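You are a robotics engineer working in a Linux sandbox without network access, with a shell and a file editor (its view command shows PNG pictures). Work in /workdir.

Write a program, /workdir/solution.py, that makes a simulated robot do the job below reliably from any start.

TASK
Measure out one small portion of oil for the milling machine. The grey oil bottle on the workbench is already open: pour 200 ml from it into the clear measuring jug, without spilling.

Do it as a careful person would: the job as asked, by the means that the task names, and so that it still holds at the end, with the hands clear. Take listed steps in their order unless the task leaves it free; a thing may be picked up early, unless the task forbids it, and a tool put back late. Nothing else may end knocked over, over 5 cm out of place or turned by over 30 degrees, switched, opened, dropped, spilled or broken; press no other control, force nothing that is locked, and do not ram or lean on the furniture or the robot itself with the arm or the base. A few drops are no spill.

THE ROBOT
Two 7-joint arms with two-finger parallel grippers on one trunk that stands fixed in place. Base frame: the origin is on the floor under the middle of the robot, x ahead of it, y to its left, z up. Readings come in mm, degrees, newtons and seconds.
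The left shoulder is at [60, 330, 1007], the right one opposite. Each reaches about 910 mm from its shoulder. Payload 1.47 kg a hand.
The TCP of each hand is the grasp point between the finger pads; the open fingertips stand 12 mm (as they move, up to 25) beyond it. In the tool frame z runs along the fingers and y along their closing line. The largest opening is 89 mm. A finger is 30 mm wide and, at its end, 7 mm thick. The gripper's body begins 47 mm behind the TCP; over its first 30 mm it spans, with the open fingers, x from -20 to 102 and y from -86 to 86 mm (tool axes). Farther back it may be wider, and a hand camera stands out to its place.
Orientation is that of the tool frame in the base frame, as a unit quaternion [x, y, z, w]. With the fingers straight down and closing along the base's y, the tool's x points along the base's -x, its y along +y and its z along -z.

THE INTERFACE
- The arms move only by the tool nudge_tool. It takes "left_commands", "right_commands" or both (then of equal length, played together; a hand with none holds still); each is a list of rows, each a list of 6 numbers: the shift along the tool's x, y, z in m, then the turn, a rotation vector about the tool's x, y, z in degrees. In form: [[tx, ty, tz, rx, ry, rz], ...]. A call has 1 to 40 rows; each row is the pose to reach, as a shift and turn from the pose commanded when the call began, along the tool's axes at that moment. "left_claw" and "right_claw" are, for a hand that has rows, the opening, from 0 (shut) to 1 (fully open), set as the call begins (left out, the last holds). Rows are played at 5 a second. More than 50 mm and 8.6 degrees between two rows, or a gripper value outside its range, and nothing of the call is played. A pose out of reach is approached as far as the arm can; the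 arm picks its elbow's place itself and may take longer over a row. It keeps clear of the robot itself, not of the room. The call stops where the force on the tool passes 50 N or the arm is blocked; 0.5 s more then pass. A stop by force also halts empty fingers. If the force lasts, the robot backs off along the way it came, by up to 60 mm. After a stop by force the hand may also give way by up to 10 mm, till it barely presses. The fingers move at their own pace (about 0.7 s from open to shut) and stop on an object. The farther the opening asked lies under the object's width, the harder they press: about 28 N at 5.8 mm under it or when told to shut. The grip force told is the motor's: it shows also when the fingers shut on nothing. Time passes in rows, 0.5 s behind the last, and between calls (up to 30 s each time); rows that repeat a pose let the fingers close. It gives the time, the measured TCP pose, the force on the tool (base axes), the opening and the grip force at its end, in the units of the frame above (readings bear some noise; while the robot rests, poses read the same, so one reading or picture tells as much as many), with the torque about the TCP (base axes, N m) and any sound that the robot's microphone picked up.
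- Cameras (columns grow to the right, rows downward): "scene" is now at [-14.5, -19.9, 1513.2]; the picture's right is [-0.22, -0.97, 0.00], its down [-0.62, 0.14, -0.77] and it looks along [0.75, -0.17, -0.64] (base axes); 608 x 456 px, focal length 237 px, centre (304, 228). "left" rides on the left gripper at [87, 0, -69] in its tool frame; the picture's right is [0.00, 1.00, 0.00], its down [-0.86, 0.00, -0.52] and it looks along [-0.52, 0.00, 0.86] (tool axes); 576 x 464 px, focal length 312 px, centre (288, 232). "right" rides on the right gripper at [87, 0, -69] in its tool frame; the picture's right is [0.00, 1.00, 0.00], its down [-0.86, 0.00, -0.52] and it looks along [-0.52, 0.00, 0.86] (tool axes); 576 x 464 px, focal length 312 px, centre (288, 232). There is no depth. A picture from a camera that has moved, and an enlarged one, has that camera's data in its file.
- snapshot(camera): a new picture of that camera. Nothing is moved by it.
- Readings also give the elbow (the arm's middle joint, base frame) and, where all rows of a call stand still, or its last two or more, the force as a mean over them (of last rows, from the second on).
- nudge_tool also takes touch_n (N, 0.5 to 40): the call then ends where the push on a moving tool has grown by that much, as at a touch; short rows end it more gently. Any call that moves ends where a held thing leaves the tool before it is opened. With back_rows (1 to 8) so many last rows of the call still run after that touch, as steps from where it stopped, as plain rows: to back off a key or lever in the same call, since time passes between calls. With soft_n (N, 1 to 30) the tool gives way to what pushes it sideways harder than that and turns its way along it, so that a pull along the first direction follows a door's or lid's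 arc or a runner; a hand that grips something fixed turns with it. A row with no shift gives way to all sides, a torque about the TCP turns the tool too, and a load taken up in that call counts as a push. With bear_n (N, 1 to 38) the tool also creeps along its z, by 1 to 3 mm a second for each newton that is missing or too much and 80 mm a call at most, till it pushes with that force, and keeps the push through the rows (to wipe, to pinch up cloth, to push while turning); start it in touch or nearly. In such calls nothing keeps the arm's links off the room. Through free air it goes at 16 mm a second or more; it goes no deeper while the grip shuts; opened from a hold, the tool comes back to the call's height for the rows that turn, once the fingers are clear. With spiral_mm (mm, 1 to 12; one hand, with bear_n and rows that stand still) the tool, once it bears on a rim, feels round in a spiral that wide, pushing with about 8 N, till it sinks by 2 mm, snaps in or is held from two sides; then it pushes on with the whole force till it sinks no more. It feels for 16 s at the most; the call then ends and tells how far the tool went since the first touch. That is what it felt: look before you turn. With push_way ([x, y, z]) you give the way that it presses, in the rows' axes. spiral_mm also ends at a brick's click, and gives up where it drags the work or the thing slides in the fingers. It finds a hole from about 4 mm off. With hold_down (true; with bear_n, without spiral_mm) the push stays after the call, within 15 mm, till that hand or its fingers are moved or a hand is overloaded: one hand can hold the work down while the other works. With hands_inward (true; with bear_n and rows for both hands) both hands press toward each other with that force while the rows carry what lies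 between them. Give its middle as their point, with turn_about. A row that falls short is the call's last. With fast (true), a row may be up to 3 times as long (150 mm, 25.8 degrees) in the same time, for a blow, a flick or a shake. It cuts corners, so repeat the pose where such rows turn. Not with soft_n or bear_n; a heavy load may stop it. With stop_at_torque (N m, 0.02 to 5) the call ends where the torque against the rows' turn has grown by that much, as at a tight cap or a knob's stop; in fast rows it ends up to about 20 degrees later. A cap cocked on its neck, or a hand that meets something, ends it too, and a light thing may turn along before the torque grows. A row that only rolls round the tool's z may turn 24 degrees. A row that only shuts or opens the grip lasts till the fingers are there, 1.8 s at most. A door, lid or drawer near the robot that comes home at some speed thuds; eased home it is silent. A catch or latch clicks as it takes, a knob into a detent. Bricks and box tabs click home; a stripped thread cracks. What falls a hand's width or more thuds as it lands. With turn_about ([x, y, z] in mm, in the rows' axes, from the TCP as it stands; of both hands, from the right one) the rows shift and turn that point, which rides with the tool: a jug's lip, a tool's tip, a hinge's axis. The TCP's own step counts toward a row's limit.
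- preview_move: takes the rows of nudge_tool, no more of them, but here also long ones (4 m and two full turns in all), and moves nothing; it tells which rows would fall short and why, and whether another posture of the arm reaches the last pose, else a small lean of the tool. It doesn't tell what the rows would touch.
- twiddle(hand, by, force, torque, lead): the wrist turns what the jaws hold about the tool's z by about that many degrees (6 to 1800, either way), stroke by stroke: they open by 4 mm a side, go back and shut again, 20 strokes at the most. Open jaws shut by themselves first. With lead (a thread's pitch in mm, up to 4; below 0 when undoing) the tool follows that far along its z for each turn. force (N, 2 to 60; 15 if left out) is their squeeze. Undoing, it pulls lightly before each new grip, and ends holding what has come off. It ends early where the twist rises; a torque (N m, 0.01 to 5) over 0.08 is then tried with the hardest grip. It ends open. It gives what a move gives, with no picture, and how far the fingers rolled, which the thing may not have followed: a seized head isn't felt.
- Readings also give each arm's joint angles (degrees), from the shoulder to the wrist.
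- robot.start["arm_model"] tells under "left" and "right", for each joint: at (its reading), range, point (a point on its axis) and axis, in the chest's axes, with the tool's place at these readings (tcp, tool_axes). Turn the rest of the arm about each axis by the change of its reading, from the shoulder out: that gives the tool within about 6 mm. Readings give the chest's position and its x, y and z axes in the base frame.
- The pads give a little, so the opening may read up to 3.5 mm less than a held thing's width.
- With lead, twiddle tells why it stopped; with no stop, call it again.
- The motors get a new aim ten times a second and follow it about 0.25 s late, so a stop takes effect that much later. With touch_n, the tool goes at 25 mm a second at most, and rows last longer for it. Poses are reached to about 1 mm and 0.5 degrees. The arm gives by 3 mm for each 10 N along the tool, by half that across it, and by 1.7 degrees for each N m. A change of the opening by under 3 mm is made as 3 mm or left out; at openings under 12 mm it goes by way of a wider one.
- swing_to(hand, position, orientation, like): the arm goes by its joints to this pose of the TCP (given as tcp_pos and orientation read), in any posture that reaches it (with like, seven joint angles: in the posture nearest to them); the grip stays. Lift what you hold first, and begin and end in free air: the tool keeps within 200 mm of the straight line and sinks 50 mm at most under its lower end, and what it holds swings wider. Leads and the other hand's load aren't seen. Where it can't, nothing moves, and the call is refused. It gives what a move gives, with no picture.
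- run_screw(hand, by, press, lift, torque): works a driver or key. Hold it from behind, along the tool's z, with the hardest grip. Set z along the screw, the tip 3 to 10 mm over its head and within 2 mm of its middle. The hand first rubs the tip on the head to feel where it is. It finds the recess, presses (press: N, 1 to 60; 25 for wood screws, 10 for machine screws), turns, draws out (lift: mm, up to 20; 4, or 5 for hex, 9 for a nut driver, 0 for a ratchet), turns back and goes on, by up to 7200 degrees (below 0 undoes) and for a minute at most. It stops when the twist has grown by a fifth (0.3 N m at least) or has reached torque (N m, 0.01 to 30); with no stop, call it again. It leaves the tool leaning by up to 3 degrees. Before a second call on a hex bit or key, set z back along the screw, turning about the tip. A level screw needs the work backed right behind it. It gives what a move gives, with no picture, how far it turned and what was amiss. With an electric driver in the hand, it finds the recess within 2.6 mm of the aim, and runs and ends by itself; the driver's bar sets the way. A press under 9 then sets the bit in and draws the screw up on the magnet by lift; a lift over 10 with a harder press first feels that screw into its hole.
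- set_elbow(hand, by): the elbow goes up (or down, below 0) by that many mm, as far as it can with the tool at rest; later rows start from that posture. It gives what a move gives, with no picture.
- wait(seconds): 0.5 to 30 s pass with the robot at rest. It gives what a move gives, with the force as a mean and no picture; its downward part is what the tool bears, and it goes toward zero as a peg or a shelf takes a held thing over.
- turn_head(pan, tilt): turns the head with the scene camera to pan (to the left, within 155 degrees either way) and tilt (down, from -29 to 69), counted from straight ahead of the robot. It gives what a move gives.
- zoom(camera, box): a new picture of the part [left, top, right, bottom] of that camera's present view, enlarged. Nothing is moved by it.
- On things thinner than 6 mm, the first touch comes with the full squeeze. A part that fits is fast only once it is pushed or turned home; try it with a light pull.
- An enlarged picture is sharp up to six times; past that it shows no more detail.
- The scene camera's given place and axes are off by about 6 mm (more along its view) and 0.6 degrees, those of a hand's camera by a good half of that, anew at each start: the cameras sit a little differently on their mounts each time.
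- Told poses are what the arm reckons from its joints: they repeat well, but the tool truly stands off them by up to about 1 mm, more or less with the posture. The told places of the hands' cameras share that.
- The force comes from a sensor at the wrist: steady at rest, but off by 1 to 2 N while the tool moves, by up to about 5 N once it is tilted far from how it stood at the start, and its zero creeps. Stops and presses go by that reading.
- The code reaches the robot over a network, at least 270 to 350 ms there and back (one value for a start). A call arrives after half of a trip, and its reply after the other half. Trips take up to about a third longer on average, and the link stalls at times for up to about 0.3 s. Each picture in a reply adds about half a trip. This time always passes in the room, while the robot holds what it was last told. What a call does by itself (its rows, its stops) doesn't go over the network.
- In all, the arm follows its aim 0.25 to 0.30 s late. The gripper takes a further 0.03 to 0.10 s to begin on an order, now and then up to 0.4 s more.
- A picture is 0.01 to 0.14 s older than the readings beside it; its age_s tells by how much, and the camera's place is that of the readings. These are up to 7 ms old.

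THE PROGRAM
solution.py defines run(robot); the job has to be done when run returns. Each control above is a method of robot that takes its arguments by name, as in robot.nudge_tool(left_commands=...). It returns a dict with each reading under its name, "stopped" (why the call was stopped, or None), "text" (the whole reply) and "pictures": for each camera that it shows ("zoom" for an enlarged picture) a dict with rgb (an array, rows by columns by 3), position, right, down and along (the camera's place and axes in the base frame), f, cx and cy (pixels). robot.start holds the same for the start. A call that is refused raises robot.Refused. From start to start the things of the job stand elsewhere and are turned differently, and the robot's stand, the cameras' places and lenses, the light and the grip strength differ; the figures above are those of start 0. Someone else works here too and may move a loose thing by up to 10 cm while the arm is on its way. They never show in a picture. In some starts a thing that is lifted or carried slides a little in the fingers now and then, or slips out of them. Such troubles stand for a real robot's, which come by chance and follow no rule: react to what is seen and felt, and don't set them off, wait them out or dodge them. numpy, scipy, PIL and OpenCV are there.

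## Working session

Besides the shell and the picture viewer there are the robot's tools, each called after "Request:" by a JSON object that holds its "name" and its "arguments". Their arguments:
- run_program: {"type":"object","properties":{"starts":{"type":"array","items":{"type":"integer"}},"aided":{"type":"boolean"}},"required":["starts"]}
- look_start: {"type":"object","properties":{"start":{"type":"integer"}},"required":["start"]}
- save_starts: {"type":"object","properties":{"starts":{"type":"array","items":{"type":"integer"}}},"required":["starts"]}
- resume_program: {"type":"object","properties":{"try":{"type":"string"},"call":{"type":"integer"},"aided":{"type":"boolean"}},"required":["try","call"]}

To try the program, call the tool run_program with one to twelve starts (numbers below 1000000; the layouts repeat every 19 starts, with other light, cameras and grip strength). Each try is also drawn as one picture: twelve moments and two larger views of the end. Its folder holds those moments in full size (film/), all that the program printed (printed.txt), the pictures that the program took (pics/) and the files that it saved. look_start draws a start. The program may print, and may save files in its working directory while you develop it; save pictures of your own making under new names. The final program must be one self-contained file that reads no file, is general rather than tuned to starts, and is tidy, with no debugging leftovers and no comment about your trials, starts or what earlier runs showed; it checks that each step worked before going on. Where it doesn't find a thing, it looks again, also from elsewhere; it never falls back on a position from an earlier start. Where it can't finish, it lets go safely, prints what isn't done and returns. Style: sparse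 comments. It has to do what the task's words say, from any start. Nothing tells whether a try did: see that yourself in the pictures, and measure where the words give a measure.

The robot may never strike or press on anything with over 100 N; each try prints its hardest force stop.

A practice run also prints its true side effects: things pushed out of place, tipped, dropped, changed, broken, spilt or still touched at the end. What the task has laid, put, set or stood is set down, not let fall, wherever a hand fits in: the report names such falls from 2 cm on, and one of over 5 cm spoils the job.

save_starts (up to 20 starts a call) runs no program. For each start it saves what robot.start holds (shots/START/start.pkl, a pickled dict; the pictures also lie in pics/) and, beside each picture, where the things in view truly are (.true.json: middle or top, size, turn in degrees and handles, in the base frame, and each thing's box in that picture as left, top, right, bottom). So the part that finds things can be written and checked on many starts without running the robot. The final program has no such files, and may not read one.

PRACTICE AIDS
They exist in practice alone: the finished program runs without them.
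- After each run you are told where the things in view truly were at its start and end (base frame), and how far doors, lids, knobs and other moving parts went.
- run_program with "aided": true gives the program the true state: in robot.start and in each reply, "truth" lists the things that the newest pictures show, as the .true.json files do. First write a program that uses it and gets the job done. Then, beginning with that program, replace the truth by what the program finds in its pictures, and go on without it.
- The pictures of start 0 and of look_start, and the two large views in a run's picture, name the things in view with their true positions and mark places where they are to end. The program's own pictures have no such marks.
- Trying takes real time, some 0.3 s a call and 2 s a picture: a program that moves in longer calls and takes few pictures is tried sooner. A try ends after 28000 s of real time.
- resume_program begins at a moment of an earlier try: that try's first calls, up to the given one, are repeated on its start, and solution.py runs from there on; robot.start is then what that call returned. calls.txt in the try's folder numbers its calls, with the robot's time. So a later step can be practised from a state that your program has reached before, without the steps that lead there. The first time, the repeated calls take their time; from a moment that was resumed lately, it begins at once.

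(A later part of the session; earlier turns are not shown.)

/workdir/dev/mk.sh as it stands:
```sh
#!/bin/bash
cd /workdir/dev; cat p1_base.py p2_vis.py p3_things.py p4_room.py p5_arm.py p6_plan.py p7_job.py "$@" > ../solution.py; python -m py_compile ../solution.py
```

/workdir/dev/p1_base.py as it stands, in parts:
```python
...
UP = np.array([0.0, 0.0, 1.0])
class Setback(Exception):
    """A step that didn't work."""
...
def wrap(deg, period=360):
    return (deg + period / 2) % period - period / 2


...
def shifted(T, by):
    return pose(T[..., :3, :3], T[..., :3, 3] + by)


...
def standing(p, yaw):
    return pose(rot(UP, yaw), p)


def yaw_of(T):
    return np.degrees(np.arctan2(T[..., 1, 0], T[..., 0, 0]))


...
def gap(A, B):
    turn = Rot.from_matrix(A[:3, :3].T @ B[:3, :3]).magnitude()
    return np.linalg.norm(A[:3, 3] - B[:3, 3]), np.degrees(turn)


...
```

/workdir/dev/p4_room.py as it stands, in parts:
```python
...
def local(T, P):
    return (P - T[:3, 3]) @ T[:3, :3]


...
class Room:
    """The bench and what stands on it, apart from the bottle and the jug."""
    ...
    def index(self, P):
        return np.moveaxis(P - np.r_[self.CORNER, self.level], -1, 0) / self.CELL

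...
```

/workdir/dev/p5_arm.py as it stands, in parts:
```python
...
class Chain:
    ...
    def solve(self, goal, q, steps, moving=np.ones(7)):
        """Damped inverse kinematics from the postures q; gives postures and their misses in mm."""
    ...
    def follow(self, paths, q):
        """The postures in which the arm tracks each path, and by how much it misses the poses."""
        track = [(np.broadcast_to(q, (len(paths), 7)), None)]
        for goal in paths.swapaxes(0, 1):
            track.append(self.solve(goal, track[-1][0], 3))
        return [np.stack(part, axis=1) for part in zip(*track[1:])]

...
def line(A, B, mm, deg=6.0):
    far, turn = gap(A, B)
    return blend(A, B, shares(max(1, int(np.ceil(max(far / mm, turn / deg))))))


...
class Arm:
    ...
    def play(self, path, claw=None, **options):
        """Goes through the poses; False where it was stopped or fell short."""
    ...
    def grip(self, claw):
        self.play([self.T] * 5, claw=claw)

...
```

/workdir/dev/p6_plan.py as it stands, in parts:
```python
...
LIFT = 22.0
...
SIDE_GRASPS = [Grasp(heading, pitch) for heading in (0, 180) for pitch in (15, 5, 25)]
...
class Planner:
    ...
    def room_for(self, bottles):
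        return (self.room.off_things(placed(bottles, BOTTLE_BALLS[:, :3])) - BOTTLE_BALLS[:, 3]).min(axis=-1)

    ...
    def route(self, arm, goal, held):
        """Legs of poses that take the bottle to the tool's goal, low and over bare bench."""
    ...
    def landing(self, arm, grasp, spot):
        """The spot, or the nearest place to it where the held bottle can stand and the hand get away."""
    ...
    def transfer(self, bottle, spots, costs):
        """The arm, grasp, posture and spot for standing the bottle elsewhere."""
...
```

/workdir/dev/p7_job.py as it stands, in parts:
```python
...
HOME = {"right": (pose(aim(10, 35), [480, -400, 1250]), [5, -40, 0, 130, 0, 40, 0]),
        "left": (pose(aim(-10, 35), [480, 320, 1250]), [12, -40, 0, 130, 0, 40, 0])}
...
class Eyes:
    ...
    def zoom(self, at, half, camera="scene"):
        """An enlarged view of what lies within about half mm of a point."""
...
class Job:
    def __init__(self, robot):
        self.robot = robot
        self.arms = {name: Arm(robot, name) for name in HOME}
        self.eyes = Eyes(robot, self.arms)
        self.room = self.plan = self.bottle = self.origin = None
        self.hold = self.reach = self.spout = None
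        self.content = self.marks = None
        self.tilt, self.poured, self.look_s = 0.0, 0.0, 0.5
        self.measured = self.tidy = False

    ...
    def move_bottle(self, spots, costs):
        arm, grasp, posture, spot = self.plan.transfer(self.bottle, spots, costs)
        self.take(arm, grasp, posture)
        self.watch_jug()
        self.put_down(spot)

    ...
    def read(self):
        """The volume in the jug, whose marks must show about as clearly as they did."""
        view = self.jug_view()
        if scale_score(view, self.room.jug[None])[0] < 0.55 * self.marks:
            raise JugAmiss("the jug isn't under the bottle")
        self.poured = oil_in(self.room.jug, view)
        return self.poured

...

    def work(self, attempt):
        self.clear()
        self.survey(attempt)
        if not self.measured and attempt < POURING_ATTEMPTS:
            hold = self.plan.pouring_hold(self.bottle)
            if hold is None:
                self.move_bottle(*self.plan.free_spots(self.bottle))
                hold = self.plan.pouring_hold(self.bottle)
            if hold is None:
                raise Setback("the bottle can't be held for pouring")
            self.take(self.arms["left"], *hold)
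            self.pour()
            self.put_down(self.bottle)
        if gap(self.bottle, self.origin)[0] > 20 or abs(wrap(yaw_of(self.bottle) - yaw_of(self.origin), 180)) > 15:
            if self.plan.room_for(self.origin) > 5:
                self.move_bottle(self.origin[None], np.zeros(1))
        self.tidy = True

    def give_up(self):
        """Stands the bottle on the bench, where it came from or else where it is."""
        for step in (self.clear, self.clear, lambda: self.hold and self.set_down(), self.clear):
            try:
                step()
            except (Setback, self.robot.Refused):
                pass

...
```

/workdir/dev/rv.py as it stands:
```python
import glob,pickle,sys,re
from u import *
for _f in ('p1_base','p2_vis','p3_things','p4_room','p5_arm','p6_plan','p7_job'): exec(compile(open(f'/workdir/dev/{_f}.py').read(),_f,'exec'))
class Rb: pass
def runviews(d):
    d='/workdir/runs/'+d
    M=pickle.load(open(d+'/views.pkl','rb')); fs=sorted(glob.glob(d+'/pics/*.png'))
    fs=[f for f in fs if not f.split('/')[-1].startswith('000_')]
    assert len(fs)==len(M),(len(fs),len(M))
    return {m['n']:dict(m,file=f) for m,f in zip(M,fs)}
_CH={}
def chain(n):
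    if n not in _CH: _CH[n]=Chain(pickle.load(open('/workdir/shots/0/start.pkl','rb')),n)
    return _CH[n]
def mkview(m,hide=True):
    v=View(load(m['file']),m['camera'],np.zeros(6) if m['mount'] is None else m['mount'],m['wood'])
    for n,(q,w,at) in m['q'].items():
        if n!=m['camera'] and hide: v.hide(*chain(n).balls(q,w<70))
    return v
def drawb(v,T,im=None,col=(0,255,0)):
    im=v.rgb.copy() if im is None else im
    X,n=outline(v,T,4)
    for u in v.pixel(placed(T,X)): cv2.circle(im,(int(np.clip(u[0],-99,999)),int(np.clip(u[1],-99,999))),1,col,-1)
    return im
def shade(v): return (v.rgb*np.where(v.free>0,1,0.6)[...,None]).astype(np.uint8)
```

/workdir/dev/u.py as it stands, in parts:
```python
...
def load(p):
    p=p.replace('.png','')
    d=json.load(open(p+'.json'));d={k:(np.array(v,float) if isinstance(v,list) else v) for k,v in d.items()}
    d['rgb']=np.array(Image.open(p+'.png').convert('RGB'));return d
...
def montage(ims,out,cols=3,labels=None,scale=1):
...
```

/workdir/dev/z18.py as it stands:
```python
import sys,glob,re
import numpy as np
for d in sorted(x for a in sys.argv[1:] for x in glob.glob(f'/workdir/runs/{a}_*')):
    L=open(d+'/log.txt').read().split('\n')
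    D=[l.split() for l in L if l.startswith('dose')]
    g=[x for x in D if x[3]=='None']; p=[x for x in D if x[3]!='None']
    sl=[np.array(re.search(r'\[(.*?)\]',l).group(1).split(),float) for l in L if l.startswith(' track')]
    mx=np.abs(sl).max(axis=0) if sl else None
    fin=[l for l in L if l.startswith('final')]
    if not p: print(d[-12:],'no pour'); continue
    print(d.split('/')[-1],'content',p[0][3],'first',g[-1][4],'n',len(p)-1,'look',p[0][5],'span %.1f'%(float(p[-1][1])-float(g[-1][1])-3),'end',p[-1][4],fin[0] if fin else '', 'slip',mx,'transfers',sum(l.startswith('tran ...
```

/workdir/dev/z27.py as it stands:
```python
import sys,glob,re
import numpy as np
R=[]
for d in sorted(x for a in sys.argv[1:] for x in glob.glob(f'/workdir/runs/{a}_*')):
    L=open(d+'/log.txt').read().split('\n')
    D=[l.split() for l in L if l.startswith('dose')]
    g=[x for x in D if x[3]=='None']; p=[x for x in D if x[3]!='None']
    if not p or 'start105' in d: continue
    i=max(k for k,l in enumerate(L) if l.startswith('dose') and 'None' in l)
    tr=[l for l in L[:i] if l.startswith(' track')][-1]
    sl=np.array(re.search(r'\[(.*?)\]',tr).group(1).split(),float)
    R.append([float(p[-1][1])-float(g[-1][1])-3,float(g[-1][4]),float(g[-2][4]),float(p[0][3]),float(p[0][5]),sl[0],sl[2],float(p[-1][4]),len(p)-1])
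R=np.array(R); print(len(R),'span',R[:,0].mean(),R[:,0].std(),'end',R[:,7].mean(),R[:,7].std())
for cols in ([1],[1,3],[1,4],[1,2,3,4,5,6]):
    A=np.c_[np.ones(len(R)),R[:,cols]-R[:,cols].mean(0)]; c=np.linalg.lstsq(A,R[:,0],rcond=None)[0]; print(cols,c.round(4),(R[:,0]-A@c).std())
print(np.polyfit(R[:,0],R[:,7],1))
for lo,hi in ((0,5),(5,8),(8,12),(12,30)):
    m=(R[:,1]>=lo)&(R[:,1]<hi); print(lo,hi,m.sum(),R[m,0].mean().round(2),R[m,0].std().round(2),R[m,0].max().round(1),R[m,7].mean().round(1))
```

```bash
cd /workdir/dev; python - <<'E'
s=open('p7_job.py').read()
old=s[s.index("        if gap(self.bottle, self.origin)[0] > 20 or"):s.index("    def give_up(self):")]
new='''        if self.astray(20, 15):
            self.move_bottle(self.origin[None], np.zeros(1))
        self.tidy = not self.astray(50, 30)

'''
s=s.replace(old,new)
s=s.replace('''    def work(self, attempt):
''','''    def astray(self, mm, deg):
        """Whether the bottle stands farther than this from where it was first taken."""
        if self.origin is None:
            return False
        turn = wrap(yaw_of(self.bottle) - yaw_of(self.origin), 180)
        return gap(self.bottle, self.origin)[0] > mm or abs(turn) > deg

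    def work(self, attempt):
''')
open('p7_job.py','w').write(s)
E
sed -n '/def clear(self)/,$p' p7_job.py; ./mk.sh hooks.py
cat > z29.py <<'E'
from rv import *
d='/workdir/runs/049_start146/'
org=standing([781.0,-309.2,880.1],96.9)
D,b=pickle.load(open(d+'room5.pkl','rb')); r=Room.__new__(Room); r.__dict__=D
rb=Rb(); rb.start=pickle.load(open('/workdir/shots/0/start.pkl','rb'))
arms={n:Arm(rb,n) for n in HOME}
for n,a in arms.items():
    a.T=a.at=HOME[n][0]; a.q=a.chain.solve(a.T,np.array([HOME[n][1]],float),20)[0][0]
p=Planner(arms,r,np.array([-14,-20,1513.]))
arm,g,q,spot=p.transfer(b,org[None],np.zeros(1))
arm.T=shifted(b@g.tool,LIFT*UP); arm.q=arm.chain.follow((b@g.way_in)[None],q)[0][0,-1]
L=p.landing(arm,g,spot); print(arm.name,g.by_neck,L[:3,3]-org[:3,3],len(p.route(arm,shifted(L,LIFT*UP)@g.tool,np.linalg.inv(g.tool))))
E
python z29.py
```

```text
    def clear(self):
        """Puts down what is held and takes the hands away."""
        if self.hold:
            self.hold.arm.rest(1)
            if self.hold.arm.width > self.hold.grasp.width - 8:
                self.right_bottle()
                self.watch_hold()
                self.put_down(self.bottle)
        if self.hold or self.reach:
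            self.let_go()
        for arm in self.arms.values():
            self.park(arm)

    def astray(self, mm, deg):
        """Whether the bottle stands farther than this from where it was first taken."""
        if self.origin is None:
            return False
        turn = wrap(yaw_of(self.bottle) - yaw_of(self.origin), 180)
        return gap(self.bottle, self.origin)[0] > mm or abs(turn) > deg

    def work(self, attempt):
        self.clear()
        self.survey(attempt)
        if not self.measured and attempt < POURING_ATTEMPTS:
            hold = self.plan.pouring_hold(self.bottle)
            if hold is None:
                self.move_bottle(*self.plan.free_spots(self.bottle))
                hold = self.plan.pouring_hold(self.bottle)
            if hold is None:
                raise Setback("the bottle can't be held for pouring")
            self.take(self.arms["left"], *hold)
            self.pour()
            self.put_down(self.bottle)
        if self.astray(20, 15):
            self.move_bottle(self.origin[None], np.zeros(1))
        self.tidy = not self.astray(50, 30)

    def give_up(self):
        """Stands the bottle on the bench, where it came from or else where it is."""
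        for step in (self.clear, self.clear, lambda: self.hold and self.set_down(), self.clear):
            try:
                step()
            except (Setback, self.robot.Refused):
                pass

    def report(self):
        if not self.measured:
            print(f"Not done: only about {self.poured:.0f} ml of oil are in the jug.")
        elif self.poured > TARGET_ML + 15:
            print(f"Not done well: about {self.poured:.0f} ml of oil are in the jug, which is too much.")
        else:
            print(f"Done: about {self.poured:.0f} ml of oil are in the jug.")
        if self.origin is not None and not self.tidy:
            print("Not done: the bottle may not be back in its place.")


def run(robot):
    job = Job(robot)
    for attempt in range(ATTEMPTS):
        try:
            job.work(attempt)
            break
        except (Setback, robot.Refused) as trouble:
            print(f"Setback: {trouble}.")
    else:
        job.give_up()
    job.report()
right True [  0. -60.   0.] 2
```

```bash
cd /workdir/dev; python - <<'E'
s=open('p7_job.py').read()
s=s.replace('''        if self.astray(20, 15):
            self.move_bottle(''','''        if self.astray(20, 15):
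            if self.plan.room_for(self.origin) <= 5 and not self.doubted:
                self.doubted = True
                raise Setback("the bottle's place doesn't look free")
            self.move_bottle(''')
s=s.replace("self.measured = self.tidy = False","self.measured = self.tidy = self.doubted = False")
open('p7_job.py','w').write(s)
E
./mk.sh hooks.py
```

```text
(no output)
```

Request:
{"name": "run_program", "arguments": {"starts": [149,150,151,152,153,154,155,156,157,158,161,165]}}

```text
start 149: the program ran to its end; ended at 264 s after 191 calls; force stops 0; side effects: none; picture: runs/050_start149/film.png
truly, at the start (base frame, mm): way oil bottle middle [721.0, -121.0, 991.0], turned 108.0 degrees; measuring jug middle [748.0, 154.0, 954.0], turned -91.0 degrees
truly, at the end (base frame, mm): way oil bottle middle [722.0, -122.0, 991.0], turned 108.0 degrees; measuring jug middle [748.0, 155.0, 953.0], turned -90.0 degrees; deburring stone middle [660.0, -440.0, 892.0], turned 0.0 degrees; job card middle [650.0, -250.0, 881.0], turned -90.0 degrees
truly, parts that move: spray button slides from 0 (shut) to 4 (open) mm: -0 at the start, -0 to -0 on the way, -0 at the end; left workbench drawer slides from 0 (shut) to 465 (open) mm: 0 at the start, 0 to 0 on the way, 0 at the end; spray bottle trigger turns from 0 (shut) to 20 (open) degrees: -0 at the start, -0 to -0 on the way, -0 at the end
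Done: about 205 ml of oil are in the jug.

start 150: the program ran to its end; ended at 341 s after 268 calls; force stops 0; side effects: none; picture: runs/050_start150/film.png
truly, at the start (base frame, mm): way oil bottle middle [634.0, -118.0, 991.0], turned -66.0 degrees; measuring jug middle [648.0, 104.0, 954.0], turned -91.0 degrees
truly, at the end (base frame, mm): way oil bottle middle [633.0, -117.0, 991.0], turned -65.0 degrees; measuring jug middle [648.0, 105.0, 953.0], turned -90.0 degrees; deburring stone middle [560.0, -490.0, 892.0], turned 0.0 degrees; job card middle [550.0, -300.0, 881.0], turned -90.0 degrees; microfibre cloth middle [650.0, 319.0, 883.0], its own corners [[486.0, 488.0, 884.0], [484.0, 165.0, 883.0], [804.0, 155.0, 883.0], [809.0, 479.0, 883.0]], 100% lying open; rubber stamp middle [730.0, -330.0, 919.0], turned -90.0 degrees; spray button middle [750.0, -130.0, 1051.0], slid to -0.0 (shut 0.0, open 4.0)
truly, parts that move: spray button slides from 0 (shut) to 4 (open) mm: -0 at the start, -0 to -0 on the way, -0 at the end; left workbench drawer slides from 0 (shut) to 465 (open) mm: 0 at the start, 0 to 0 on the way, 0 at the end; spray bottle trigger turns from 0 (shut) to 20 (open) degrees: -0 at the start, -0 to -0 on the way, -0 at the end
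Setback: the bottle has slipped in the fingers.
Setback: the right arm was held up (stopped in row 7 (right hand): the held thing left the tool; the commanded pose is now the measured one).
Done: about 199 ml of oil are in the jug.

start 151: the program ran to its end; ended at 154 s after 121 calls; force stops 0; side effects: none; picture: runs/050_start151/film.png
truly, at the start (base frame, mm): way oil bottle middle [641.0, 25.0, 991.0], turned -82.0 degrees; measuring jug middle [798.0, 104.0, 954.0], turned -91.0 degrees
truly, at the end (base frame, mm): way oil bottle middle [641.0, 22.0, 991.0], turned -82.0 degrees; measuring jug middle [798.0, 105.0, 953.0], turned -90.0 degrees; deburring stone middle [710.0, -490.0, 892.0], turned 0.0 degrees; job card middle [700.0, -300.0, 881.0], turned -90.0 degrees
truly, parts that move: spray button slides from 0 (shut) to 4 (open) mm: -0 at the start, -0 to -0 on the way, -0 at the end; left workbench drawer slides from 0 (shut) to 465 (open) mm: 0 at the start, 0 to 0 on the way, 0 at the end
Done: about 202 ml of oil are in the jug.

start 152: the program ran to its end; ended at 223 s after 178 calls; force stops 0; side effects: none; picture: runs/050_start152/film.png
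truly, at the start (base frame, mm): way oil bottle middle [645.0, -163.0, 991.0], turned -64.0 degrees; measuring jug middle [798.0, 54.0, 954.0], turned -91.0 degrees
truly, at the end (base frame, mm): way oil bottle middle [645.0, -163.0, 991.0], turned -63.0 degrees; measuring jug middle [798.0, 55.0, 953.0], turned -90.0 degrees; job card middle [700.0, -350.0, 881.0], turned -90.0 degrees; deburring stone middle [710.0, -540.0, 892.0], turned 0.0 degrees
truly, parts that move: spray button slides from 0 (shut) to 4 (open) mm: -0 at the start, -0 to -0 on the way, -0 at the end; left workbench drawer slides from 0 (shut) to 465 (open) mm: 0 at the start, 0 to 0 on the way, 0 at the end
Setback: the bottle isn't where it was.
Done: about 199 ml of oil are in the jug.

start 153: the program ran to its end; ended at 166 s after 127 calls; force stops 0; side effects: none; picture: runs/050_start153/film.png
truly, at the start (base frame, mm): way oil bottle middle [561.0, -144.0, 991.0], turned -43.0 degrees; measuring jug middle [698.0, 104.0, 954.0], turned -91.0 degrees
truly, at the end (base frame, mm): way oil bottle middle [561.0, -146.0, 991.0], turned -43.0 degrees; measuring jug middle [698.0, 105.0, 953.0], turned -90.0 degrees; deburring stone middle [610.0, -490.0, 892.0], turned 0.0 degrees; job card middle [600.0, -300.0, 881.0], turned -90.0 degrees; microfibre cloth middle [700.0, 319.0, 883.0], its own corners [[536.0, 488.0, 884.0], [534.0, 165.0, 883.0], [854.0, 155.0, 883.0], [859.0, 479.0, 883.0]], 100% lying open
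truly, parts that move: spray button slides from 0 (shut) to 4 (open) mm: -0 at the start, -0 to -0 on the way, -0 at the end; left workbench drawer slides from 0 (shut) to 465 (open) mm: 0 at the start, 0 to 0 on the way, 0 at the end
Done: about 201 ml of oil are in the jug.

start 154: the program ran to its end; ended at 255 s after 190 calls; force stops 0; side effects: none; picture: runs/050_start154/film.png
truly, at the start (base frame, mm): way oil bottle middle [838.0, -241.0, 991.0], turned -5.0 degrees; measuring jug middle [698.0, 104.0, 954.0], turned -91.0 degrees
truly, at the end (base frame, mm): way oil bottle middle [840.0, -240.0, 991.0], turned -7.0 degrees; measuring jug middle [698.0, 105.0, 953.0], turned -90.0 degrees; deburring stone middle [610.0, -490.0, 892.0], turned 0.0 degrees; job card middle [600.0, -300.0, 881.0], turned -90.0 degrees; microfibre cloth middle [700.0, 319.0, 883.0], its own corners [[536.0, 488.0, 884.0], [534.0, 165.0, 883.0], [854.0, 155.0, 883.0], [859.0, 479.0, 883.0]], 100% lying open
truly, parts that move: spray button slides from 0 (shut) to 4 (open) mm: -0 at the start, -0 to -0 on the way, -0 at the end; spray bottle trigger turns from 0 (shut) to 20 (open) degrees: -0 at the start, -0 to -0 on the way, -0 at the end; left workbench drawer slides from 0 (shut) to 465 (open) mm: 0 at the start, 0 to 0 on the way, 0 at the end
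Done: about 201 ml of oil are in the jug.

start 155: the program ran to its end; ended at 161 s after 118 calls; force stops 0; side effects: none; picture: runs/050_start155/film.png
truly, at the start (base frame, mm): way oil bottle middle [727.0, 46.0, 991.0], turned 121.0 degrees; measuring jug middle [798.0, 254.0, 954.0], turned -91.0 degrees
truly, at the end (base frame, mm): way oil bottle middle [729.0, 47.0, 991.0], turned 122.0 degrees; measuring jug middle [798.0, 255.0, 953.0], turned -90.0 degrees; deburring stone middle [710.0, -340.0, 892.0], turned 0.0 degrees
truly, parts that move: parts scale tare button slides from 0 (shut) to 2 (open) mm: -0 at the start, -0 to -0 on the way, -0 at the end; spray button slides from 0 (shut) to 4 (open) mm: -0 at the start, -0 to -0 on the way, -0 at the end; left workbench drawer slides from 0 (shut) to 465 (open) mm: 0 at the start, 0 to 0 on the way, 0 at the end
Done: about 202 ml of oil are in the jug.

start 156: the program ran to its end; ended at 253 s after 180 calls; force stops 0; side effects: none; picture: runs/050_start156/film.png
truly, at the start (base frame, mm): way oil bottle middle [745.0, -146.0, 991.0], turned -120.0 degrees; measuring jug middle [748.0, 104.0, 954.0], turned -91.0 degrees
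truly, at the end (base frame, mm): way oil bottle middle [744.0, -144.0, 991.0], turned -121.0 degrees; measuring jug middle [748.0, 105.0, 953.0], turned -90.0 degrees; deburring stone middle [660.0, -490.0, 892.0], turned 0.0 degrees; job card middle [650.0, -300.0, 881.0], turned -90.0 degrees
truly, parts that move: spray button slides from 0 (shut) to 4 (open) mm: -0 at the start, -0 to -0 on the way, -0 at the end; left workbench drawer slides from 0 (shut) to 465 (open) mm: 0 at the start, 0 to 0 on the way, 0 at the end; spray bottle trigger turns from 0 (shut) to 20 (open) degrees: -0 at the start, -0 to -0 on the way, -0 at the end
Done: about 202 ml of oil are in the jug.

start 157: the program ran to its end; ended at 321 s after 246 calls; force stops 0; side effects: none; picture: runs/050_start157/film.png
truly, at the start (base frame, mm): way oil bottle middle [654.0, 63.0, 991.0], turned -107.0 degrees; measuring jug middle [748.0, 254.0, 954.0], turned -91.0 degrees
truly, at the end (base frame, mm): way oil bottle middle [655.0, 62.0, 991.0], turned -107.0 degrees; measuring jug middle [748.0, 255.0, 953.0], turned -90.0 degrees; deburring stone middle [660.0, -340.0, 892.0], turned 0.0 degrees; parts scale tare button middle [634.0, -605.0, 899.0], slid to -0.0 (shut 0.0, open 2.0)
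truly, parts that move: parts scale tare button slides from 0 (shut) to 2 (open) mm: -0 at the start, -0 to -0 on the way, -0 at the end; spray button slides from 0 (shut) to 4 (open) mm: -0 at the start, -0 to -0 on the way, -0 at the end; left workbench drawer slides from 0 (shut) to 465 (open) mm: 0 at the start, 0 to 0 on the way, 0 at the end
Setback: the left arm was held up (stopped in row 5 (left hand): the held thing left the tool; the commanded pose is now the measured one).
Setback: it found no way there; nothing moved.
Done: about 200 ml of oil are in the jug.

start 158: the program ran to its end; ended at 245 s after 179 calls; force stops 0; side effects: none; picture: runs/050_start158/film.png
truly, at the start (base frame, mm): way oil bottle middle [676.0, -21.0, 991.0], turned -99.0 degrees; measuring jug middle [798.0, 204.0, 954.0], turned -91.0 degrees
truly, at the end (base frame, mm): way oil bottle middle [679.0, -22.0, 991.0], turned -99.0 degrees; measuring jug middle [798.0, 205.0, 953.0], turned -90.0 degrees; deburring stone middle [710.0, -390.0, 892.0], turned 0.0 degrees
truly, parts that move: spray button slides from 0 (shut) to 4 (open) mm: -0 at the start, -0 to -0 on the way, -0 at the end; left workbench drawer slides from 0 (shut) to 465 (open) mm: 0 at the start, 0 to 0 on the way, 0 at the end
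Done: about 197 ml of oil are in the jug.

start 161: the program ran to its end; ended at 170 s after 121 calls; force stops 0; side effects: none; picture: runs/050_start161/film.png
truly, at the start (base frame, mm): way oil bottle middle [539.0, -13.0, 991.0], turned 115.0 degrees; measuring jug middle [698.0, 204.0, 954.0], turned -91.0 degrees
truly, at the end (base frame, mm): way oil bottle middle [538.0, -19.0, 991.0], turned 111.0 degrees; measuring jug middle [698.0, 205.0, 953.0], turned -90.0 degrees; deburring stone middle [610.0, -390.0, 892.0], turned 0.0 degrees; job card middle [600.0, -200.0, 881.0], turned -90.0 degrees; microfibre cloth middle [700.0, 419.0, 883.0], its own corners [[536.0, 588.0, 884.0], [534.0, 265.0, 883.0], [854.0, 255.0, 883.0], [859.0, 579.0, 883.0]], 100% lying open; parts scale tare button middle [584.0, -655.0, 899.0], slid to -0.0 (shut 0.0, open 2.0)
truly, parts that move: parts scale tare button slides from 0 (shut) to 2 (open) mm: -0 at the start, -0 to -0 on the way, -0 at the end; spray button slides from 0 (shut) to 4 (open) mm: -0 at the start, -0 to -0 on the way, -0 at the end; left workbench drawer slides from 0 (shut) to 465 (open) mm: 0 at the start, 0 to 0 on the way, 0 at the end
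Done: about 201 ml of oil are in the jug.

start 165: the program ran to its end; ended at 336 s after 253 calls; force stops 0; side effects: none; picture: runs/050_start165/film.png
truly, at the start (base frame, mm): way oil bottle middle [783.0, -311.0, 991.0], turned 97.0 degrees; measuring jug middle [798.0, 104.0, 954.0], turned -91.0 degrees
truly, at the end (base frame, mm): way oil bottle middle [787.0, -312.0, 991.0], turned 97.0 degrees; measuring jug middle [798.0, 105.0, 953.0], turned -90.0 degrees; deburring stone middle [710.0, -490.0, 892.0], turned 0.0 degrees; job card middle [700.0, -300.0, 881.0], turned -90.0 degrees
truly, parts that move: spray button slides from 0 (shut) to 4 (open) mm: -0 at the start, -0 to -0 on the way, -0 at the end; spray bottle trigger turns from 0 (shut) to 20 (open) degrees: -0 at the start, -0 to -0 on the way, -0 at the end; left workbench drawer slides from 0 (shut) to 465 (open) mm: 0 at the start, 0 to 0 on the way, 0 at the end
Setback: the bottle has slipped in the fingers.
Setback: the bottle has slipped in the fingers.
Done: about 202 ml of oil are in the jug.
```

```bash
cd /workdir/dev; python z27.py 050 | head -1; python z18.py 050 | awk '{printf "%s:%s/%s ", substr($1,10),$11,$13}'; echo; cd ../runs; grep -E "setback|track|taken|transfer|landing|^survey|fit_bottle" 050_start152/log.txt | cut -c1-150 | head -24; echo; grep -B7 -A6 "setback the left" 050_start157/log.txt | cut -c1-210;  grep -c "it found no way" 04[3-9]*/printed.txt 050*/printed.txt | grep -v ":0"
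```

```text
12 span 7.900000000000002 0.42229531531066716 end 201.10083333333333 1.9543176913922915
149:8.5/205.29 150:7.1/199.0 151:7.6/202.34 152:7.4/199.17 153:7.7/201.31 154:7.8/201.13 155:8.1/202.1 156:8.0/202.33 157:8.3/199.87 158:8.6/197.48 161:7.7/200.91 165:8.0/202.28 
survey 5.4 879.7 590.0 440.0 [648.5 -163.9 879.7 y116.0 t0.0] [802.0 69.1 883.4 y0.6 t1.9]
 fit_bottle 21 [648.5 -163.9 879.7 y116.0 t0.0] -> [645.1 -164.3 879.7 y115.9 t0.0] 0.75
 fit_bottle 24 [645.1 -164.3 879.7 y115.9 t0.0] -> [646.2 -163.8 879.7 y118.5 t0.0] 0.79
 fit_bottle 27 [646.2 -163.8 879.7 y118.5 t0.0] -> [646.8 -164.0 879.7 y118.9 t0.0] 0.81
 fit_bottle 30 [646.8 -164.0 879.7 y118.9 t0.0] -> [648.5 -166.1 879.7 y118.9 t0.0] 0.67
 track 36 [-1.  0.  0.] 0.58 [ 646.9 -164.1 1013.8] None
taken left side 180
 track 41 [-2.  1.  0.] 0.66 [ 634.9   15.9 1016.5] None
 track 46 [4. 2. 0.] 0.53 [ 685.2  189.1 1010.3] None
 track 50 [12.  3.  0.] 0.58 [ 857.9  218.6 1010.7] None
 track 54 [11.  3.  2.] 0.57 [ 835.7  158.6 1127.9] None
 track 97 [13.  3.  1.] 0.4 [ 837.3  161.  1124.9] None
 track 100 [15.  3.  1.] 0.4 [ 855.   220.8 1018.3] None
landing [646.8 -164.0 879.7 y118.9 t0.0] asked [646.8 -164.0 879.7 y118.9 t0.0] 0.01
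 track 103 [15.  3.  1.] 0.4 [ 694.6  205.7 1017.9] None
 track 107 [15.  3.  1.] 0.46 [ 640.7   68.  1020.9] None
 track 112 [15.  3.  1.] 0.43 [ 694.7  -85.  1021.9] None
 track 117 [15.  3.  1.] 0.46 [ 646.4 -163.8 1013.6] None
 fit_bottle 125 [646.4 -164.4 879.7 y118.8 t0.0] -> [644.7 -163.6 879.7 y119.6 t0.0] 0.07
 fit_bottle 125 [616.4 -104.4 879.7 y120.0 t0.0] -> [615.6 -107.7 879.7 y115.2 t0.0] 0.67
 fit_bottle 125 [616.4 -104.4 879.7 y108.0 t0.0] -> [618.4 -107.5 879.7 y117.6 t0.0] 0.58
 fit_bottle 125 [622.4 -104.4 879.7 y96.0 t0.0] -> [615.7 -107.7 879.7 y115.1 t0.0] 0.69
setback the bottle isn't where it was
survey 4.85 879.91 600.0 440.0 [618.1 -107.3 879.9 y116.8 t0.0] [801.8 69.4 882.5 y1.0 t1.3]

 fit_bottle 24 [656.1 63.6 879.7 y72.7 t0.0] -> [656.6 63.5 879.7 y72.4 t0.0] 0.86
  #26 nudge_tool left 2 38.3 [ 626.3   73.2 1136.2] [ 24   1   1 106  -9  34  14] F [-0.3  0.5  0.3] M [-0.03, -0.04, -0.03] 88.7  
 fit_bottle 27 [656.6 63.5 879.7 y72.4 t0.0] -> [655.7 63.5 879.7 y72.9 t0.0] 0.81
  #29 nudge_tool left 3 40.9 [ 649.3   65.6 1105. ] [ 24   6   1 104 -10  30  15] F [-0.1  0.3 -0.1] M [-0.01, -0.05, -0.01] 88.7  
 fit_bottle 30 [655.7 63.5 879.7 y72.9 t0.0] -> [655.4 63.5 879.7 y73.0 t0.0] 0.78
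  #33 nudge_tool left 5 46.0 [ 648.9   65.4 1105.6] [ 24   6   1 104 -11  31  16] F [-0.7 -0.3  1.5] M [0.01, 0.01, -0.04] 33.9  
  #34 nudge_tool left 5 48.2 [ 650.    65.3 1127.9] [ 24   6   1 101 -10  34  15] F [ 0.2  0.2 -0.2] M [-0.02, -0.02, -0.03] 0.0 stopped in row 5 (left hand): the held thing left the tool; the commanded pose is
setback the left arm was held up (stopped in row 5 (left hand): the held thing left the tool; the commanded pose is now the measured one)
  #36 nudge_tool left 5 52.7 [ 649.7   65.3 1127.7] [ 24   5   1 101 -10  34  15] F [ 0.2 -0.1 -0.1] M [0.04, -0.01, 0.01] 88.7  
  #37 nudge_tool left 3 54.1 [ 600.    80.  1188.9] [ 24  -4   2 103  -9  42  14] F [ 0.   0.3 -0.5] M [-0.01, -0.07, -0.02] 88.7  
  #38 nudge_tool left 2 55.3 [ 600.6   79.9 1228.6] [24 -3  2 95 -8 49 13] F [ 0.3 -0.1 -0.3] M [0.02, -0.01, 0.0] 88.7  
  #39 swing_to left 0 57.4 [ 479.7  320.3 1249.9] [ 12 -45  -9 134   0  36  -8] F [ 0.1  0.4 -0.1] M [0.0, -0.05, -0.04] 88.7  
 fit_jug 57 [712.9 253.5 881.8 y-2.7 t2.4] 0.72
 fit_jug 57 [732.2 263.2 883.0 y-1.1 t1.8] 0.24
048_start123/printed.txt:1
049_start146/printed.txt:1
050_start157/printed.txt:1
```

```bash
cd /workdir/runs; grep -E "^  #(11[6-9]|12[0-9]) " 050_start152/log.txt | cut -c1-260; cd ../dev; cat > z30.py <<'E'
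from rv import *
V=runviews('050_start152'); ks=[k for k in V if 116<k<128]; print([(k,V[k]['camera']) for k in ks])
montage([V[k]['file'] for k in ks if k!=119],'/tmp/z30.png',4,[k for k in ks if k!=119],0.6)
E
python z30.py
```

```text
  #116 nudge_tool left 10 137.7 [ 633.4 -140.2 1007. ] [ -1  47  37  95 -60 -26  20] F [-0.8 -1.  -3.2] M [0.31, 0.11, 0.15] 57.1  
  #121 nudge_tool left 32 145.9 [ 633.8 -140.6  988. ] [  1  48  34  95 -57 -28  17] F [-0.3 -0.7 -2.1] M [0.19, 0.05, 0.1] 57.1 stopped in row 19 (left hand): the force on the tool changed by as much as was asked; the commanded pose now lies on the row's line
  #122 nudge_tool left 5 148.8 [ 633.3 -140.2  988.3] [  1  48  34  96 -56 -28  16] F [-1.6 -0.3  3.1] M [0.28, 0.02, 0.15] 88.8  
  #123 nudge_tool left 4 150.4 [ 582.2  -47.8 1015.7] [-11  31  34 117 -59 -39  20] F [-1.1 -1.1  1.4] M [0.24, 0.06, 0.21] 88.8  
  #124 nudge_tool left 5 152.4 [ 582.5  -48.1 1146. ] [-17  22  40  99 -94 -32  66] F [-0.5 -0.8  1.2] M [0.19, 0.07, 0.11] 88.8  
  #127 swing_to left 0 156.4 [ 479.6  320.2 1249.6] [ 12 -45  -9 135   0  35  -8] F [-0.3 -1.1  2.1] M [0.15, 0.23, 0.14] 88.8  
[(117, 'scene'), (118, 'left'), (119, 'scene'), (120, 'scene'), (125, 'left'), (126, 'scene')]
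```

View /tmp/z30.png

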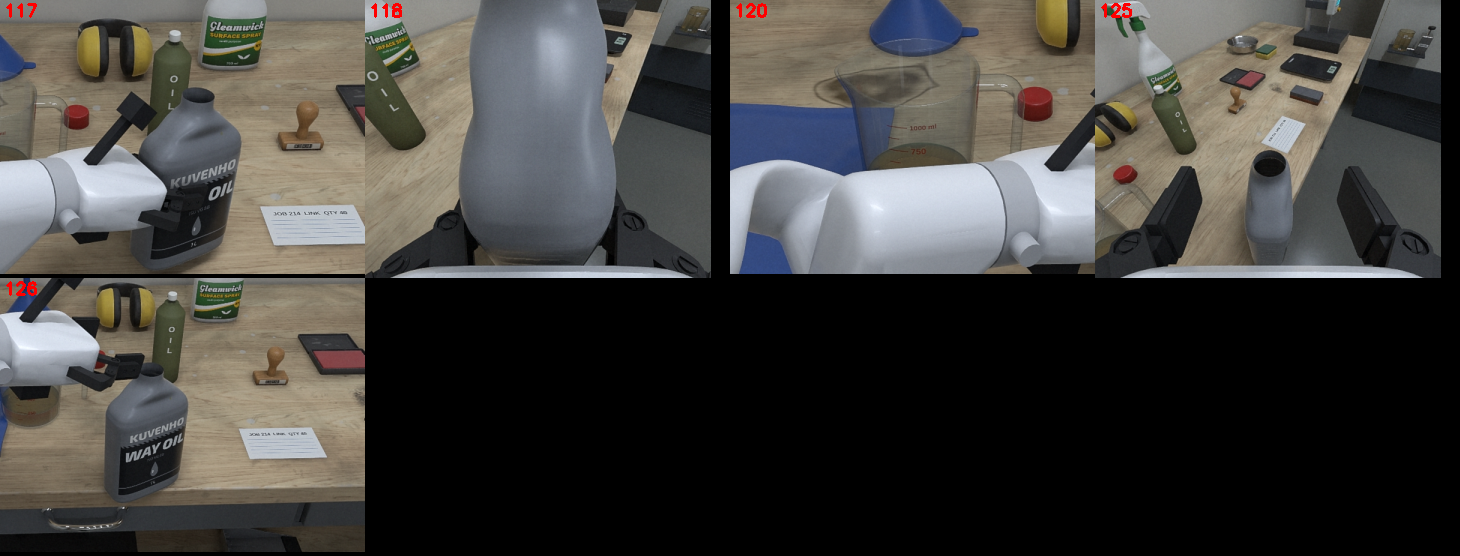

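```bash
cd /workdir/dev; sed -n '119,126p' ../runs/050_start152/calls.txt; cat > exp30.py <<'E'


def run(robot):
    np.set_printoptions(precision=1, suppress=True)
    arm = Arm(robot, "left")
    def look(tag):
        r = robot.zoom(camera="scene", box=[290, 190, 400, 272])
        t = [(x["centre"], x.get("yaw"), x.get("tilt")) for x in r.get("truth", []) if "oil bottle" in x["name"]]
        print(tag, arm.at[:3, 3], arm.force, arm.width, t)
    look("touch")
    arm.grip(1)
    look("open")
    goal = shifted(arm.T, [-51.1, 92.4, 27.4])
    arm.play(line(arm.T, goal, 30))
    look("out")
    arm.play(line(arm.T, shifted(arm.T, 130 * UP), 30))
    look("up")
E
./mk.sh exp30.py
```

```text
119 139.3 s zoom
120 139.9 s zoom
121 145.9 s nudge_tool
122 148.8 s nudge_tool
123 150.4 s nudge_tool
124 152.4 s nudge_tool
125 152.7 s snapshot
126 153.2 s zoom
```

Request:
{"name": "resume_program", "arguments": {"try": "050_start152", "call": 121, "aided": true}}

```text
start 152: the program ran to its end; ended at 155 s after 7 calls; force stops 0; side effects: none; picture: runs/051_start152/film.png
truly, at the start (base frame, mm): way oil bottle middle [645.0, -163.0, 991.0], turned -64.0 degrees; measuring jug middle [798.0, 54.0, 954.0], turned -91.0 degrees
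truly, at the end (base frame, mm): way oil bottle middle [643.0, -159.0, 991.0], turned -63.0 degrees; measuring jug middle [798.0, 55.0, 953.0], turned -90.0 degrees; spray button middle [900.0, -180.0, 1051.0], slid to -0.0 (shut 0.0, open 4.0); oil spray can middle [900.0, -180.0, 964.0], turned -90.0 degrees; job card middle [700.0, -350.0, 881.0], turned -90.0 degrees; lid middle [950.0, -50.0, 891.0], turned -90.0 degrees; deburring stone middle [710.0, -540.0, 892.0], turned 0.0 degrees
truly, parts that move: left workbench drawer slides from 0 (shut) to 465 (open) mm: 0 at the start, 0 to 0 on the way, 0 at the end; spray button slides from 0 (shut) to 4 (open) mm: -0 at the start, -0 to -0 on the way, -0 at the end
touch [ 633.7 -140.4  988.7] [-0.9 -1.  -1.8] 57.1 [([646.0, -162.0, 994.0], -63.0, 3)]
open [ 633.5 -140.1  989.2] [-1.1 -0.3  2.4] 88.8 [([643.0, -159.0, 991.0], -63.0, 0)]
out [ 581.7  -48.6 1015.7] [-0.6 -1.1  1.6] 88.8 [([643.0, -159.0, 991.0], -63.0, 0)]
up [ 582.2  -48.1 1146.3] [-1.  -1.1  1.3] 88.8 [([643.0, -159.0, 991.0], -63.0, 0)]
```

```bash
cd /workdir/dev; cat > exp31.py <<'E'


def run(robot):
    for k in range(2):
        r = robot.zoom(camera="scene", box=[290, 190, 400, 272])
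        print(r["time"], r["left_tcp_pos"], r["left_wrist_force"], [(x["centre"], x.get("yaw"), x.get("tilt")) for x in r.get("truth", []) if "oil bottle" in x["name"]])
E
./mk.sh exp31.py; ls ../runs/050_start152/film; cat ../runs/050_start152/pics/*_zoom.json | head -0
```

```text
00_0s.png
01_20s.png
02_36s.png
03_48s.png
04_68s.png
05_85s.png
06_102s.png
07_125s.png
08_149s.png
09_167s.png
10_191s.png
11_223s.png
```

Request:
{"name": "resume_program", "arguments": {"try": "050_start152", "call": 124, "aided": true}}

```text
start 152: the program crashed; ended at 154 s after 1 calls; force stops 0; side effects: none; picture: runs/052_start152/film.png
truly, at the start (base frame, mm): way oil bottle middle [645.0, -163.0, 991.0], turned -64.0 degrees; measuring jug middle [798.0, 54.0, 954.0], turned -91.0 degrees
truly, at the end (base frame, mm): way oil bottle middle [643.0, -159.0, 991.0], turned -63.0 degrees; measuring jug middle [798.0, 55.0, 953.0], turned -90.0 degrees; spray button middle [900.0, -180.0, 1051.0], slid to -0.0 (shut 0.0, open 4.0); oil spray can middle [900.0, -180.0, 964.0], turned -90.0 degrees; job card middle [700.0, -350.0, 881.0], turned -90.0 degrees; lid middle [950.0, -50.0, 891.0], turned -90.0 degrees; deburring stone middle [710.0, -540.0, 892.0], turned 0.0 degrees
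truly, parts that move: spray button slides from 0 (shut) to 4 (open) mm: -0 at the start, -0 to -0 on the way, -0 at the end; left workbench drawer slides from 0 (shut) to 465 (open) mm: 0 at the start, 0 to 0 on the way, 0 at the end
Traceback (most recent call last):
  File "solution.py", line 1440, in run
    print(r["time"], r["left_tcp_pos"], r["left_wrist_force"], [(x["centre"], x.get("yaw"), x.get("tilt")) for x in r.get("truth", []) if "oil bottle" in x["name"]])
          ~^^^^^^^^
KeyError: 'time'
```

```bash
cd /workdir/dev; python - <<'E'
from u import *
a=[np.array(Image.open(f'/workdir/runs/050_start152/film/{n}.png').convert('RGB')) for n in ('01_20s','08_149s','09_167s')]
print(a[0].shape)
h,w=a[0].shape[:2]
montage([x[int(.36*h):int(.66*h),int(.42*w):int(.7*w)] for x in a],'/tmp/z30.png',3,None,3)
E
grep -E "^  #(1[01][0-9]) |^  #9[0-9] " ../runs/050_start152/log.txt | cut -c1-150 | tail -6
```

```text
(400, 640, 3)
  #96 nudge_tool left 6 111.0 [ 813.8  175.7 1119.3] [ 39  35 -42  95 -22 -25  -5] F [-0.1 -1.1 -2.8] M [-0.06, 0.42, 0.16] 57.1  
  #99 nudge_tool left 12 115.8 [ 829.6  230.  1011.8] [  0  43  -4  88 -45 -33  36] F [-0.3 -1.2 -2.8] M [0.2, 0.34, 0.17] 57.1  
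  #102 nudge_tool left 10 120.2 [ 670.4  217.8 1011.5] [  3  20  -8 128 -42 -50  24] F [-0.5 -1.  -3.6] M [0.21, 0.27, 0.18] 57.1  
  #106 nudge_tool left 10 124.8 [ 617.6   81.9 1014.4] [ 18  15  -1 136 -18 -47   9] F [-0.2 -1.  -3. ] M [0.23, 0.29, 0.14] 57.1  
  #111 nudge_tool left 10 131.4 [ 672.7  -69.3 1015.4] [ 30  32   1 109  -7 -35   4] F [-0.4 -1.  -2.6] M [0.29, 0.3, 0.14] 57.1  
  #116 nudge_tool left 10 137.7 [ 633.4 -140.2 1007. ] [ -1  47  37  95 -60 -26  20] F [-0.8 -1.  -3.2] M [0.31, 0.11, 0.15] 57.1  
```

View /tmp/z30.png

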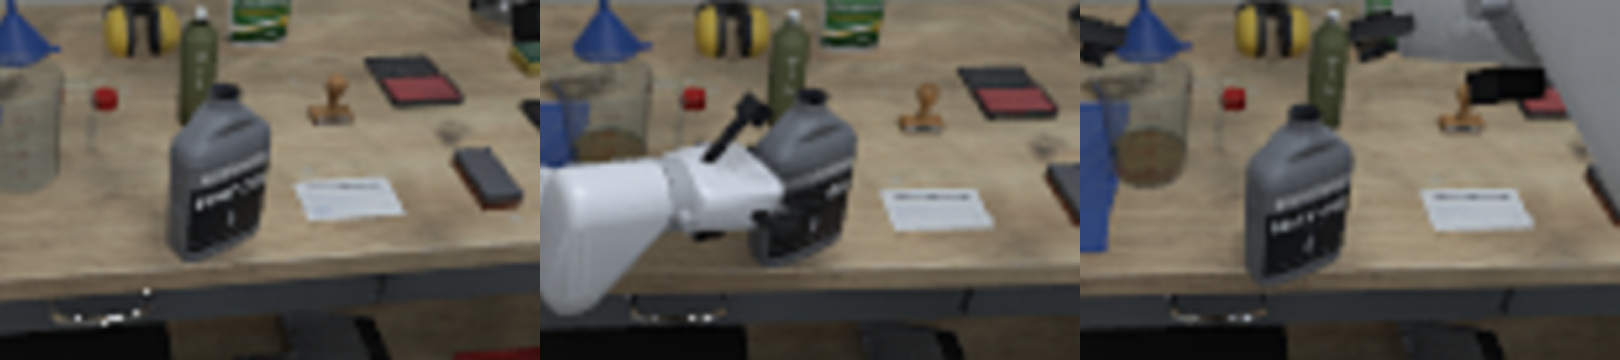

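```bash
cd /workdir/dev; cat > exp32.py <<'E'


def run(robot):
    np.set_printoptions(precision=1, suppress=True)
    arm = Arm(robot, "left")
    def truth():
        r = robot.zoom(camera="scene", box=[270, 180, 420, 292])
        x = [x for x in r.get("truth", []) if "oil bottle" in x["name"]][0]
        return standing(np.array(x["centre"]) - 111 * UP, x["yaw"] + 180), x["tilt"]
    g = SIDE_GRASPS[3]
    arm.grip(1)
    arm.play(line(arm.T, shifted(arm.T, -110 * arm.T[:3, 2]), 30))
    for deep, up, press in ((0, 15, 2), (4, 15, 0), (7, 15, 0), (7, 15, 2), (10, 15, 0), (10, 0, 0), (13, 15, 0), (13, 0, 2)):
        B, _ = truth()
        tool = shifted(B @ g.tool, up * UP - deep * B[:3, 0])
        arm.play(line(arm.T, shifted(tool, -110 * tool[:3, 2]), 30))
        arm.play(line(arm.T, tool, 20))
        f0 = arm.force
        B1, t1 = truth()
        arm.grip(0)
        arm.play(line(arm.T, shifted(arm.T, 20 * UP), 5))
        arm.play(line(arm.T, shifted(arm.T, -36 * UP), 1.2), touch_n=3)
        if press:
            arm.play([shifted(arm.T, -press * UP)])
        B2, t2 = truth()
        arm.grip(1)
        f1 = arm.force
        arm.play(line(arm.T, shifted(arm.T, -110 * arm.T[:3, 2]), 30))
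        B3, t3 = truth()
        print(deep, up, press, "pushed", local(B, B1[:3, 3]), t1, "touch", local(B, B2[:3, 3]), t2, "out", local(B, B3[:3, 3]), t3, f0, f1)
E
./mk.sh exp32.py
```

```text
(no output)
```

Request:
{"name": "resume_program", "arguments": {"try": "050_start152", "call": 121, "aided": true}}

```text
start 152: the program ran to its end; ended at 286 s after 93 calls; force stops 0; side effects: none; picture: runs/053_start152/film.png
truly, at the start (base frame, mm): way oil bottle middle [645.0, -163.0, 991.0], turned -64.0 degrees; measuring jug middle [798.0, 54.0, 954.0], turned -91.0 degrees
truly, at the end (base frame, mm): way oil bottle middle [661.0, -193.0, 991.0], turned -61.0 degrees; measuring jug middle [798.0, 55.0, 953.0], turned -90.0 degrees; spray button middle [900.0, -180.0, 1051.0], slid to -0.0 (shut 0.0, open 4.0); job card middle [700.0, -350.0, 881.0], turned -90.0 degrees; oil spray can middle [900.0, -180.0, 964.0], turned -90.0 degrees; left workbench drawer middle [817.0, -21.0, 757.0], slid to 0.0 (shut 0.0, open 465.0); lid middle [950.0, -50.0, 891.0], turned -90.0 degrees; rubber stamp middle [880.0, -380.0, 919.0], turned -90.0 degrees; microfibre cloth middle [800.0, 269.0, 883.0], its own corners [[636.0, 438.0, 884.0], [634.0, 114.0, 883.0], [954.0, 105.0, 883.0], [959.0, 429.0, 883.0]], 100% lying open; deburring stone middle [710.0, -540.0, 892.0], turned 0.0 degrees
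truly, parts that move: spray button slides from 0 (shut) to 4 (open) mm: -0 at the start, -0 to -0 on the way, -0 at the end; left workbench drawer slides from 0 (shut) to 465 (open) mm: 0 at the start, 0 to 0 on the way, 0 at the end
0 15 2 pushed [0. 0. 0.] 0 touch [0. 0. 0.] 0 out [0. 0. 0.] 0 [-1.1 -0.4  1.3] [-0.8 -0.8  1.4]
4 15 0 pushed [0. 0. 0.] 0 touch [-1.3 -0.4  1. ] 0 out [-1.3 -0.4  0. ] 0 [-0.9 -0.8  1.9] [-0.9 -0.7  1. ]
7 15 0 pushed [-3.1  0.4  0. ] 0 touch [-2.2 -0.   1. ] 0 out [-2.2 -0.   0. ] 0 [-1.5 -0.1  2. ] [-1.  -0.7  0.9]
7 15 2 pushed [-3.6 -0.4  0. ] 0 touch [-4.   0.9  1. ] 0 out [-4.5  0.   0. ] 0 [-0.5 -0.3  1. ] [-1.  -0.6  1.3]
10 15 0 pushed [-6.7  0.1  0. ] 0 touch [-6.7  0.1  0. ] 0 out [-6.7  0.1  0. ] 0 [-1.1  0.   2.5] [-0.6 -0.6  1.3]
10 0 0 pushed [-6.7  0.1  0. ] 0 touch [-7.2 -0.8  1. ] 1 out [-7.2 -0.8  0. ] 0 [-0.6  0.1  1.7] [-0.8 -0.2  1.2]
13 15 0 pushed [-8.9  0.1  0. ] 0 touch [-8.9  0.1  1. ] 0 out [-8.9  0.1  0. ] 0 [-1.4  0.5  1.5] [-0.8 -0.7  1.1]
13 0 2 pushed [-9.8  0.5  0. ] 0 touch [-7.6  0.5  0. ] 0 out [-7.6  0.5  0. ] 0 [-0.8 -0.2  1.7] [-1.2  0.3  4. ]
```

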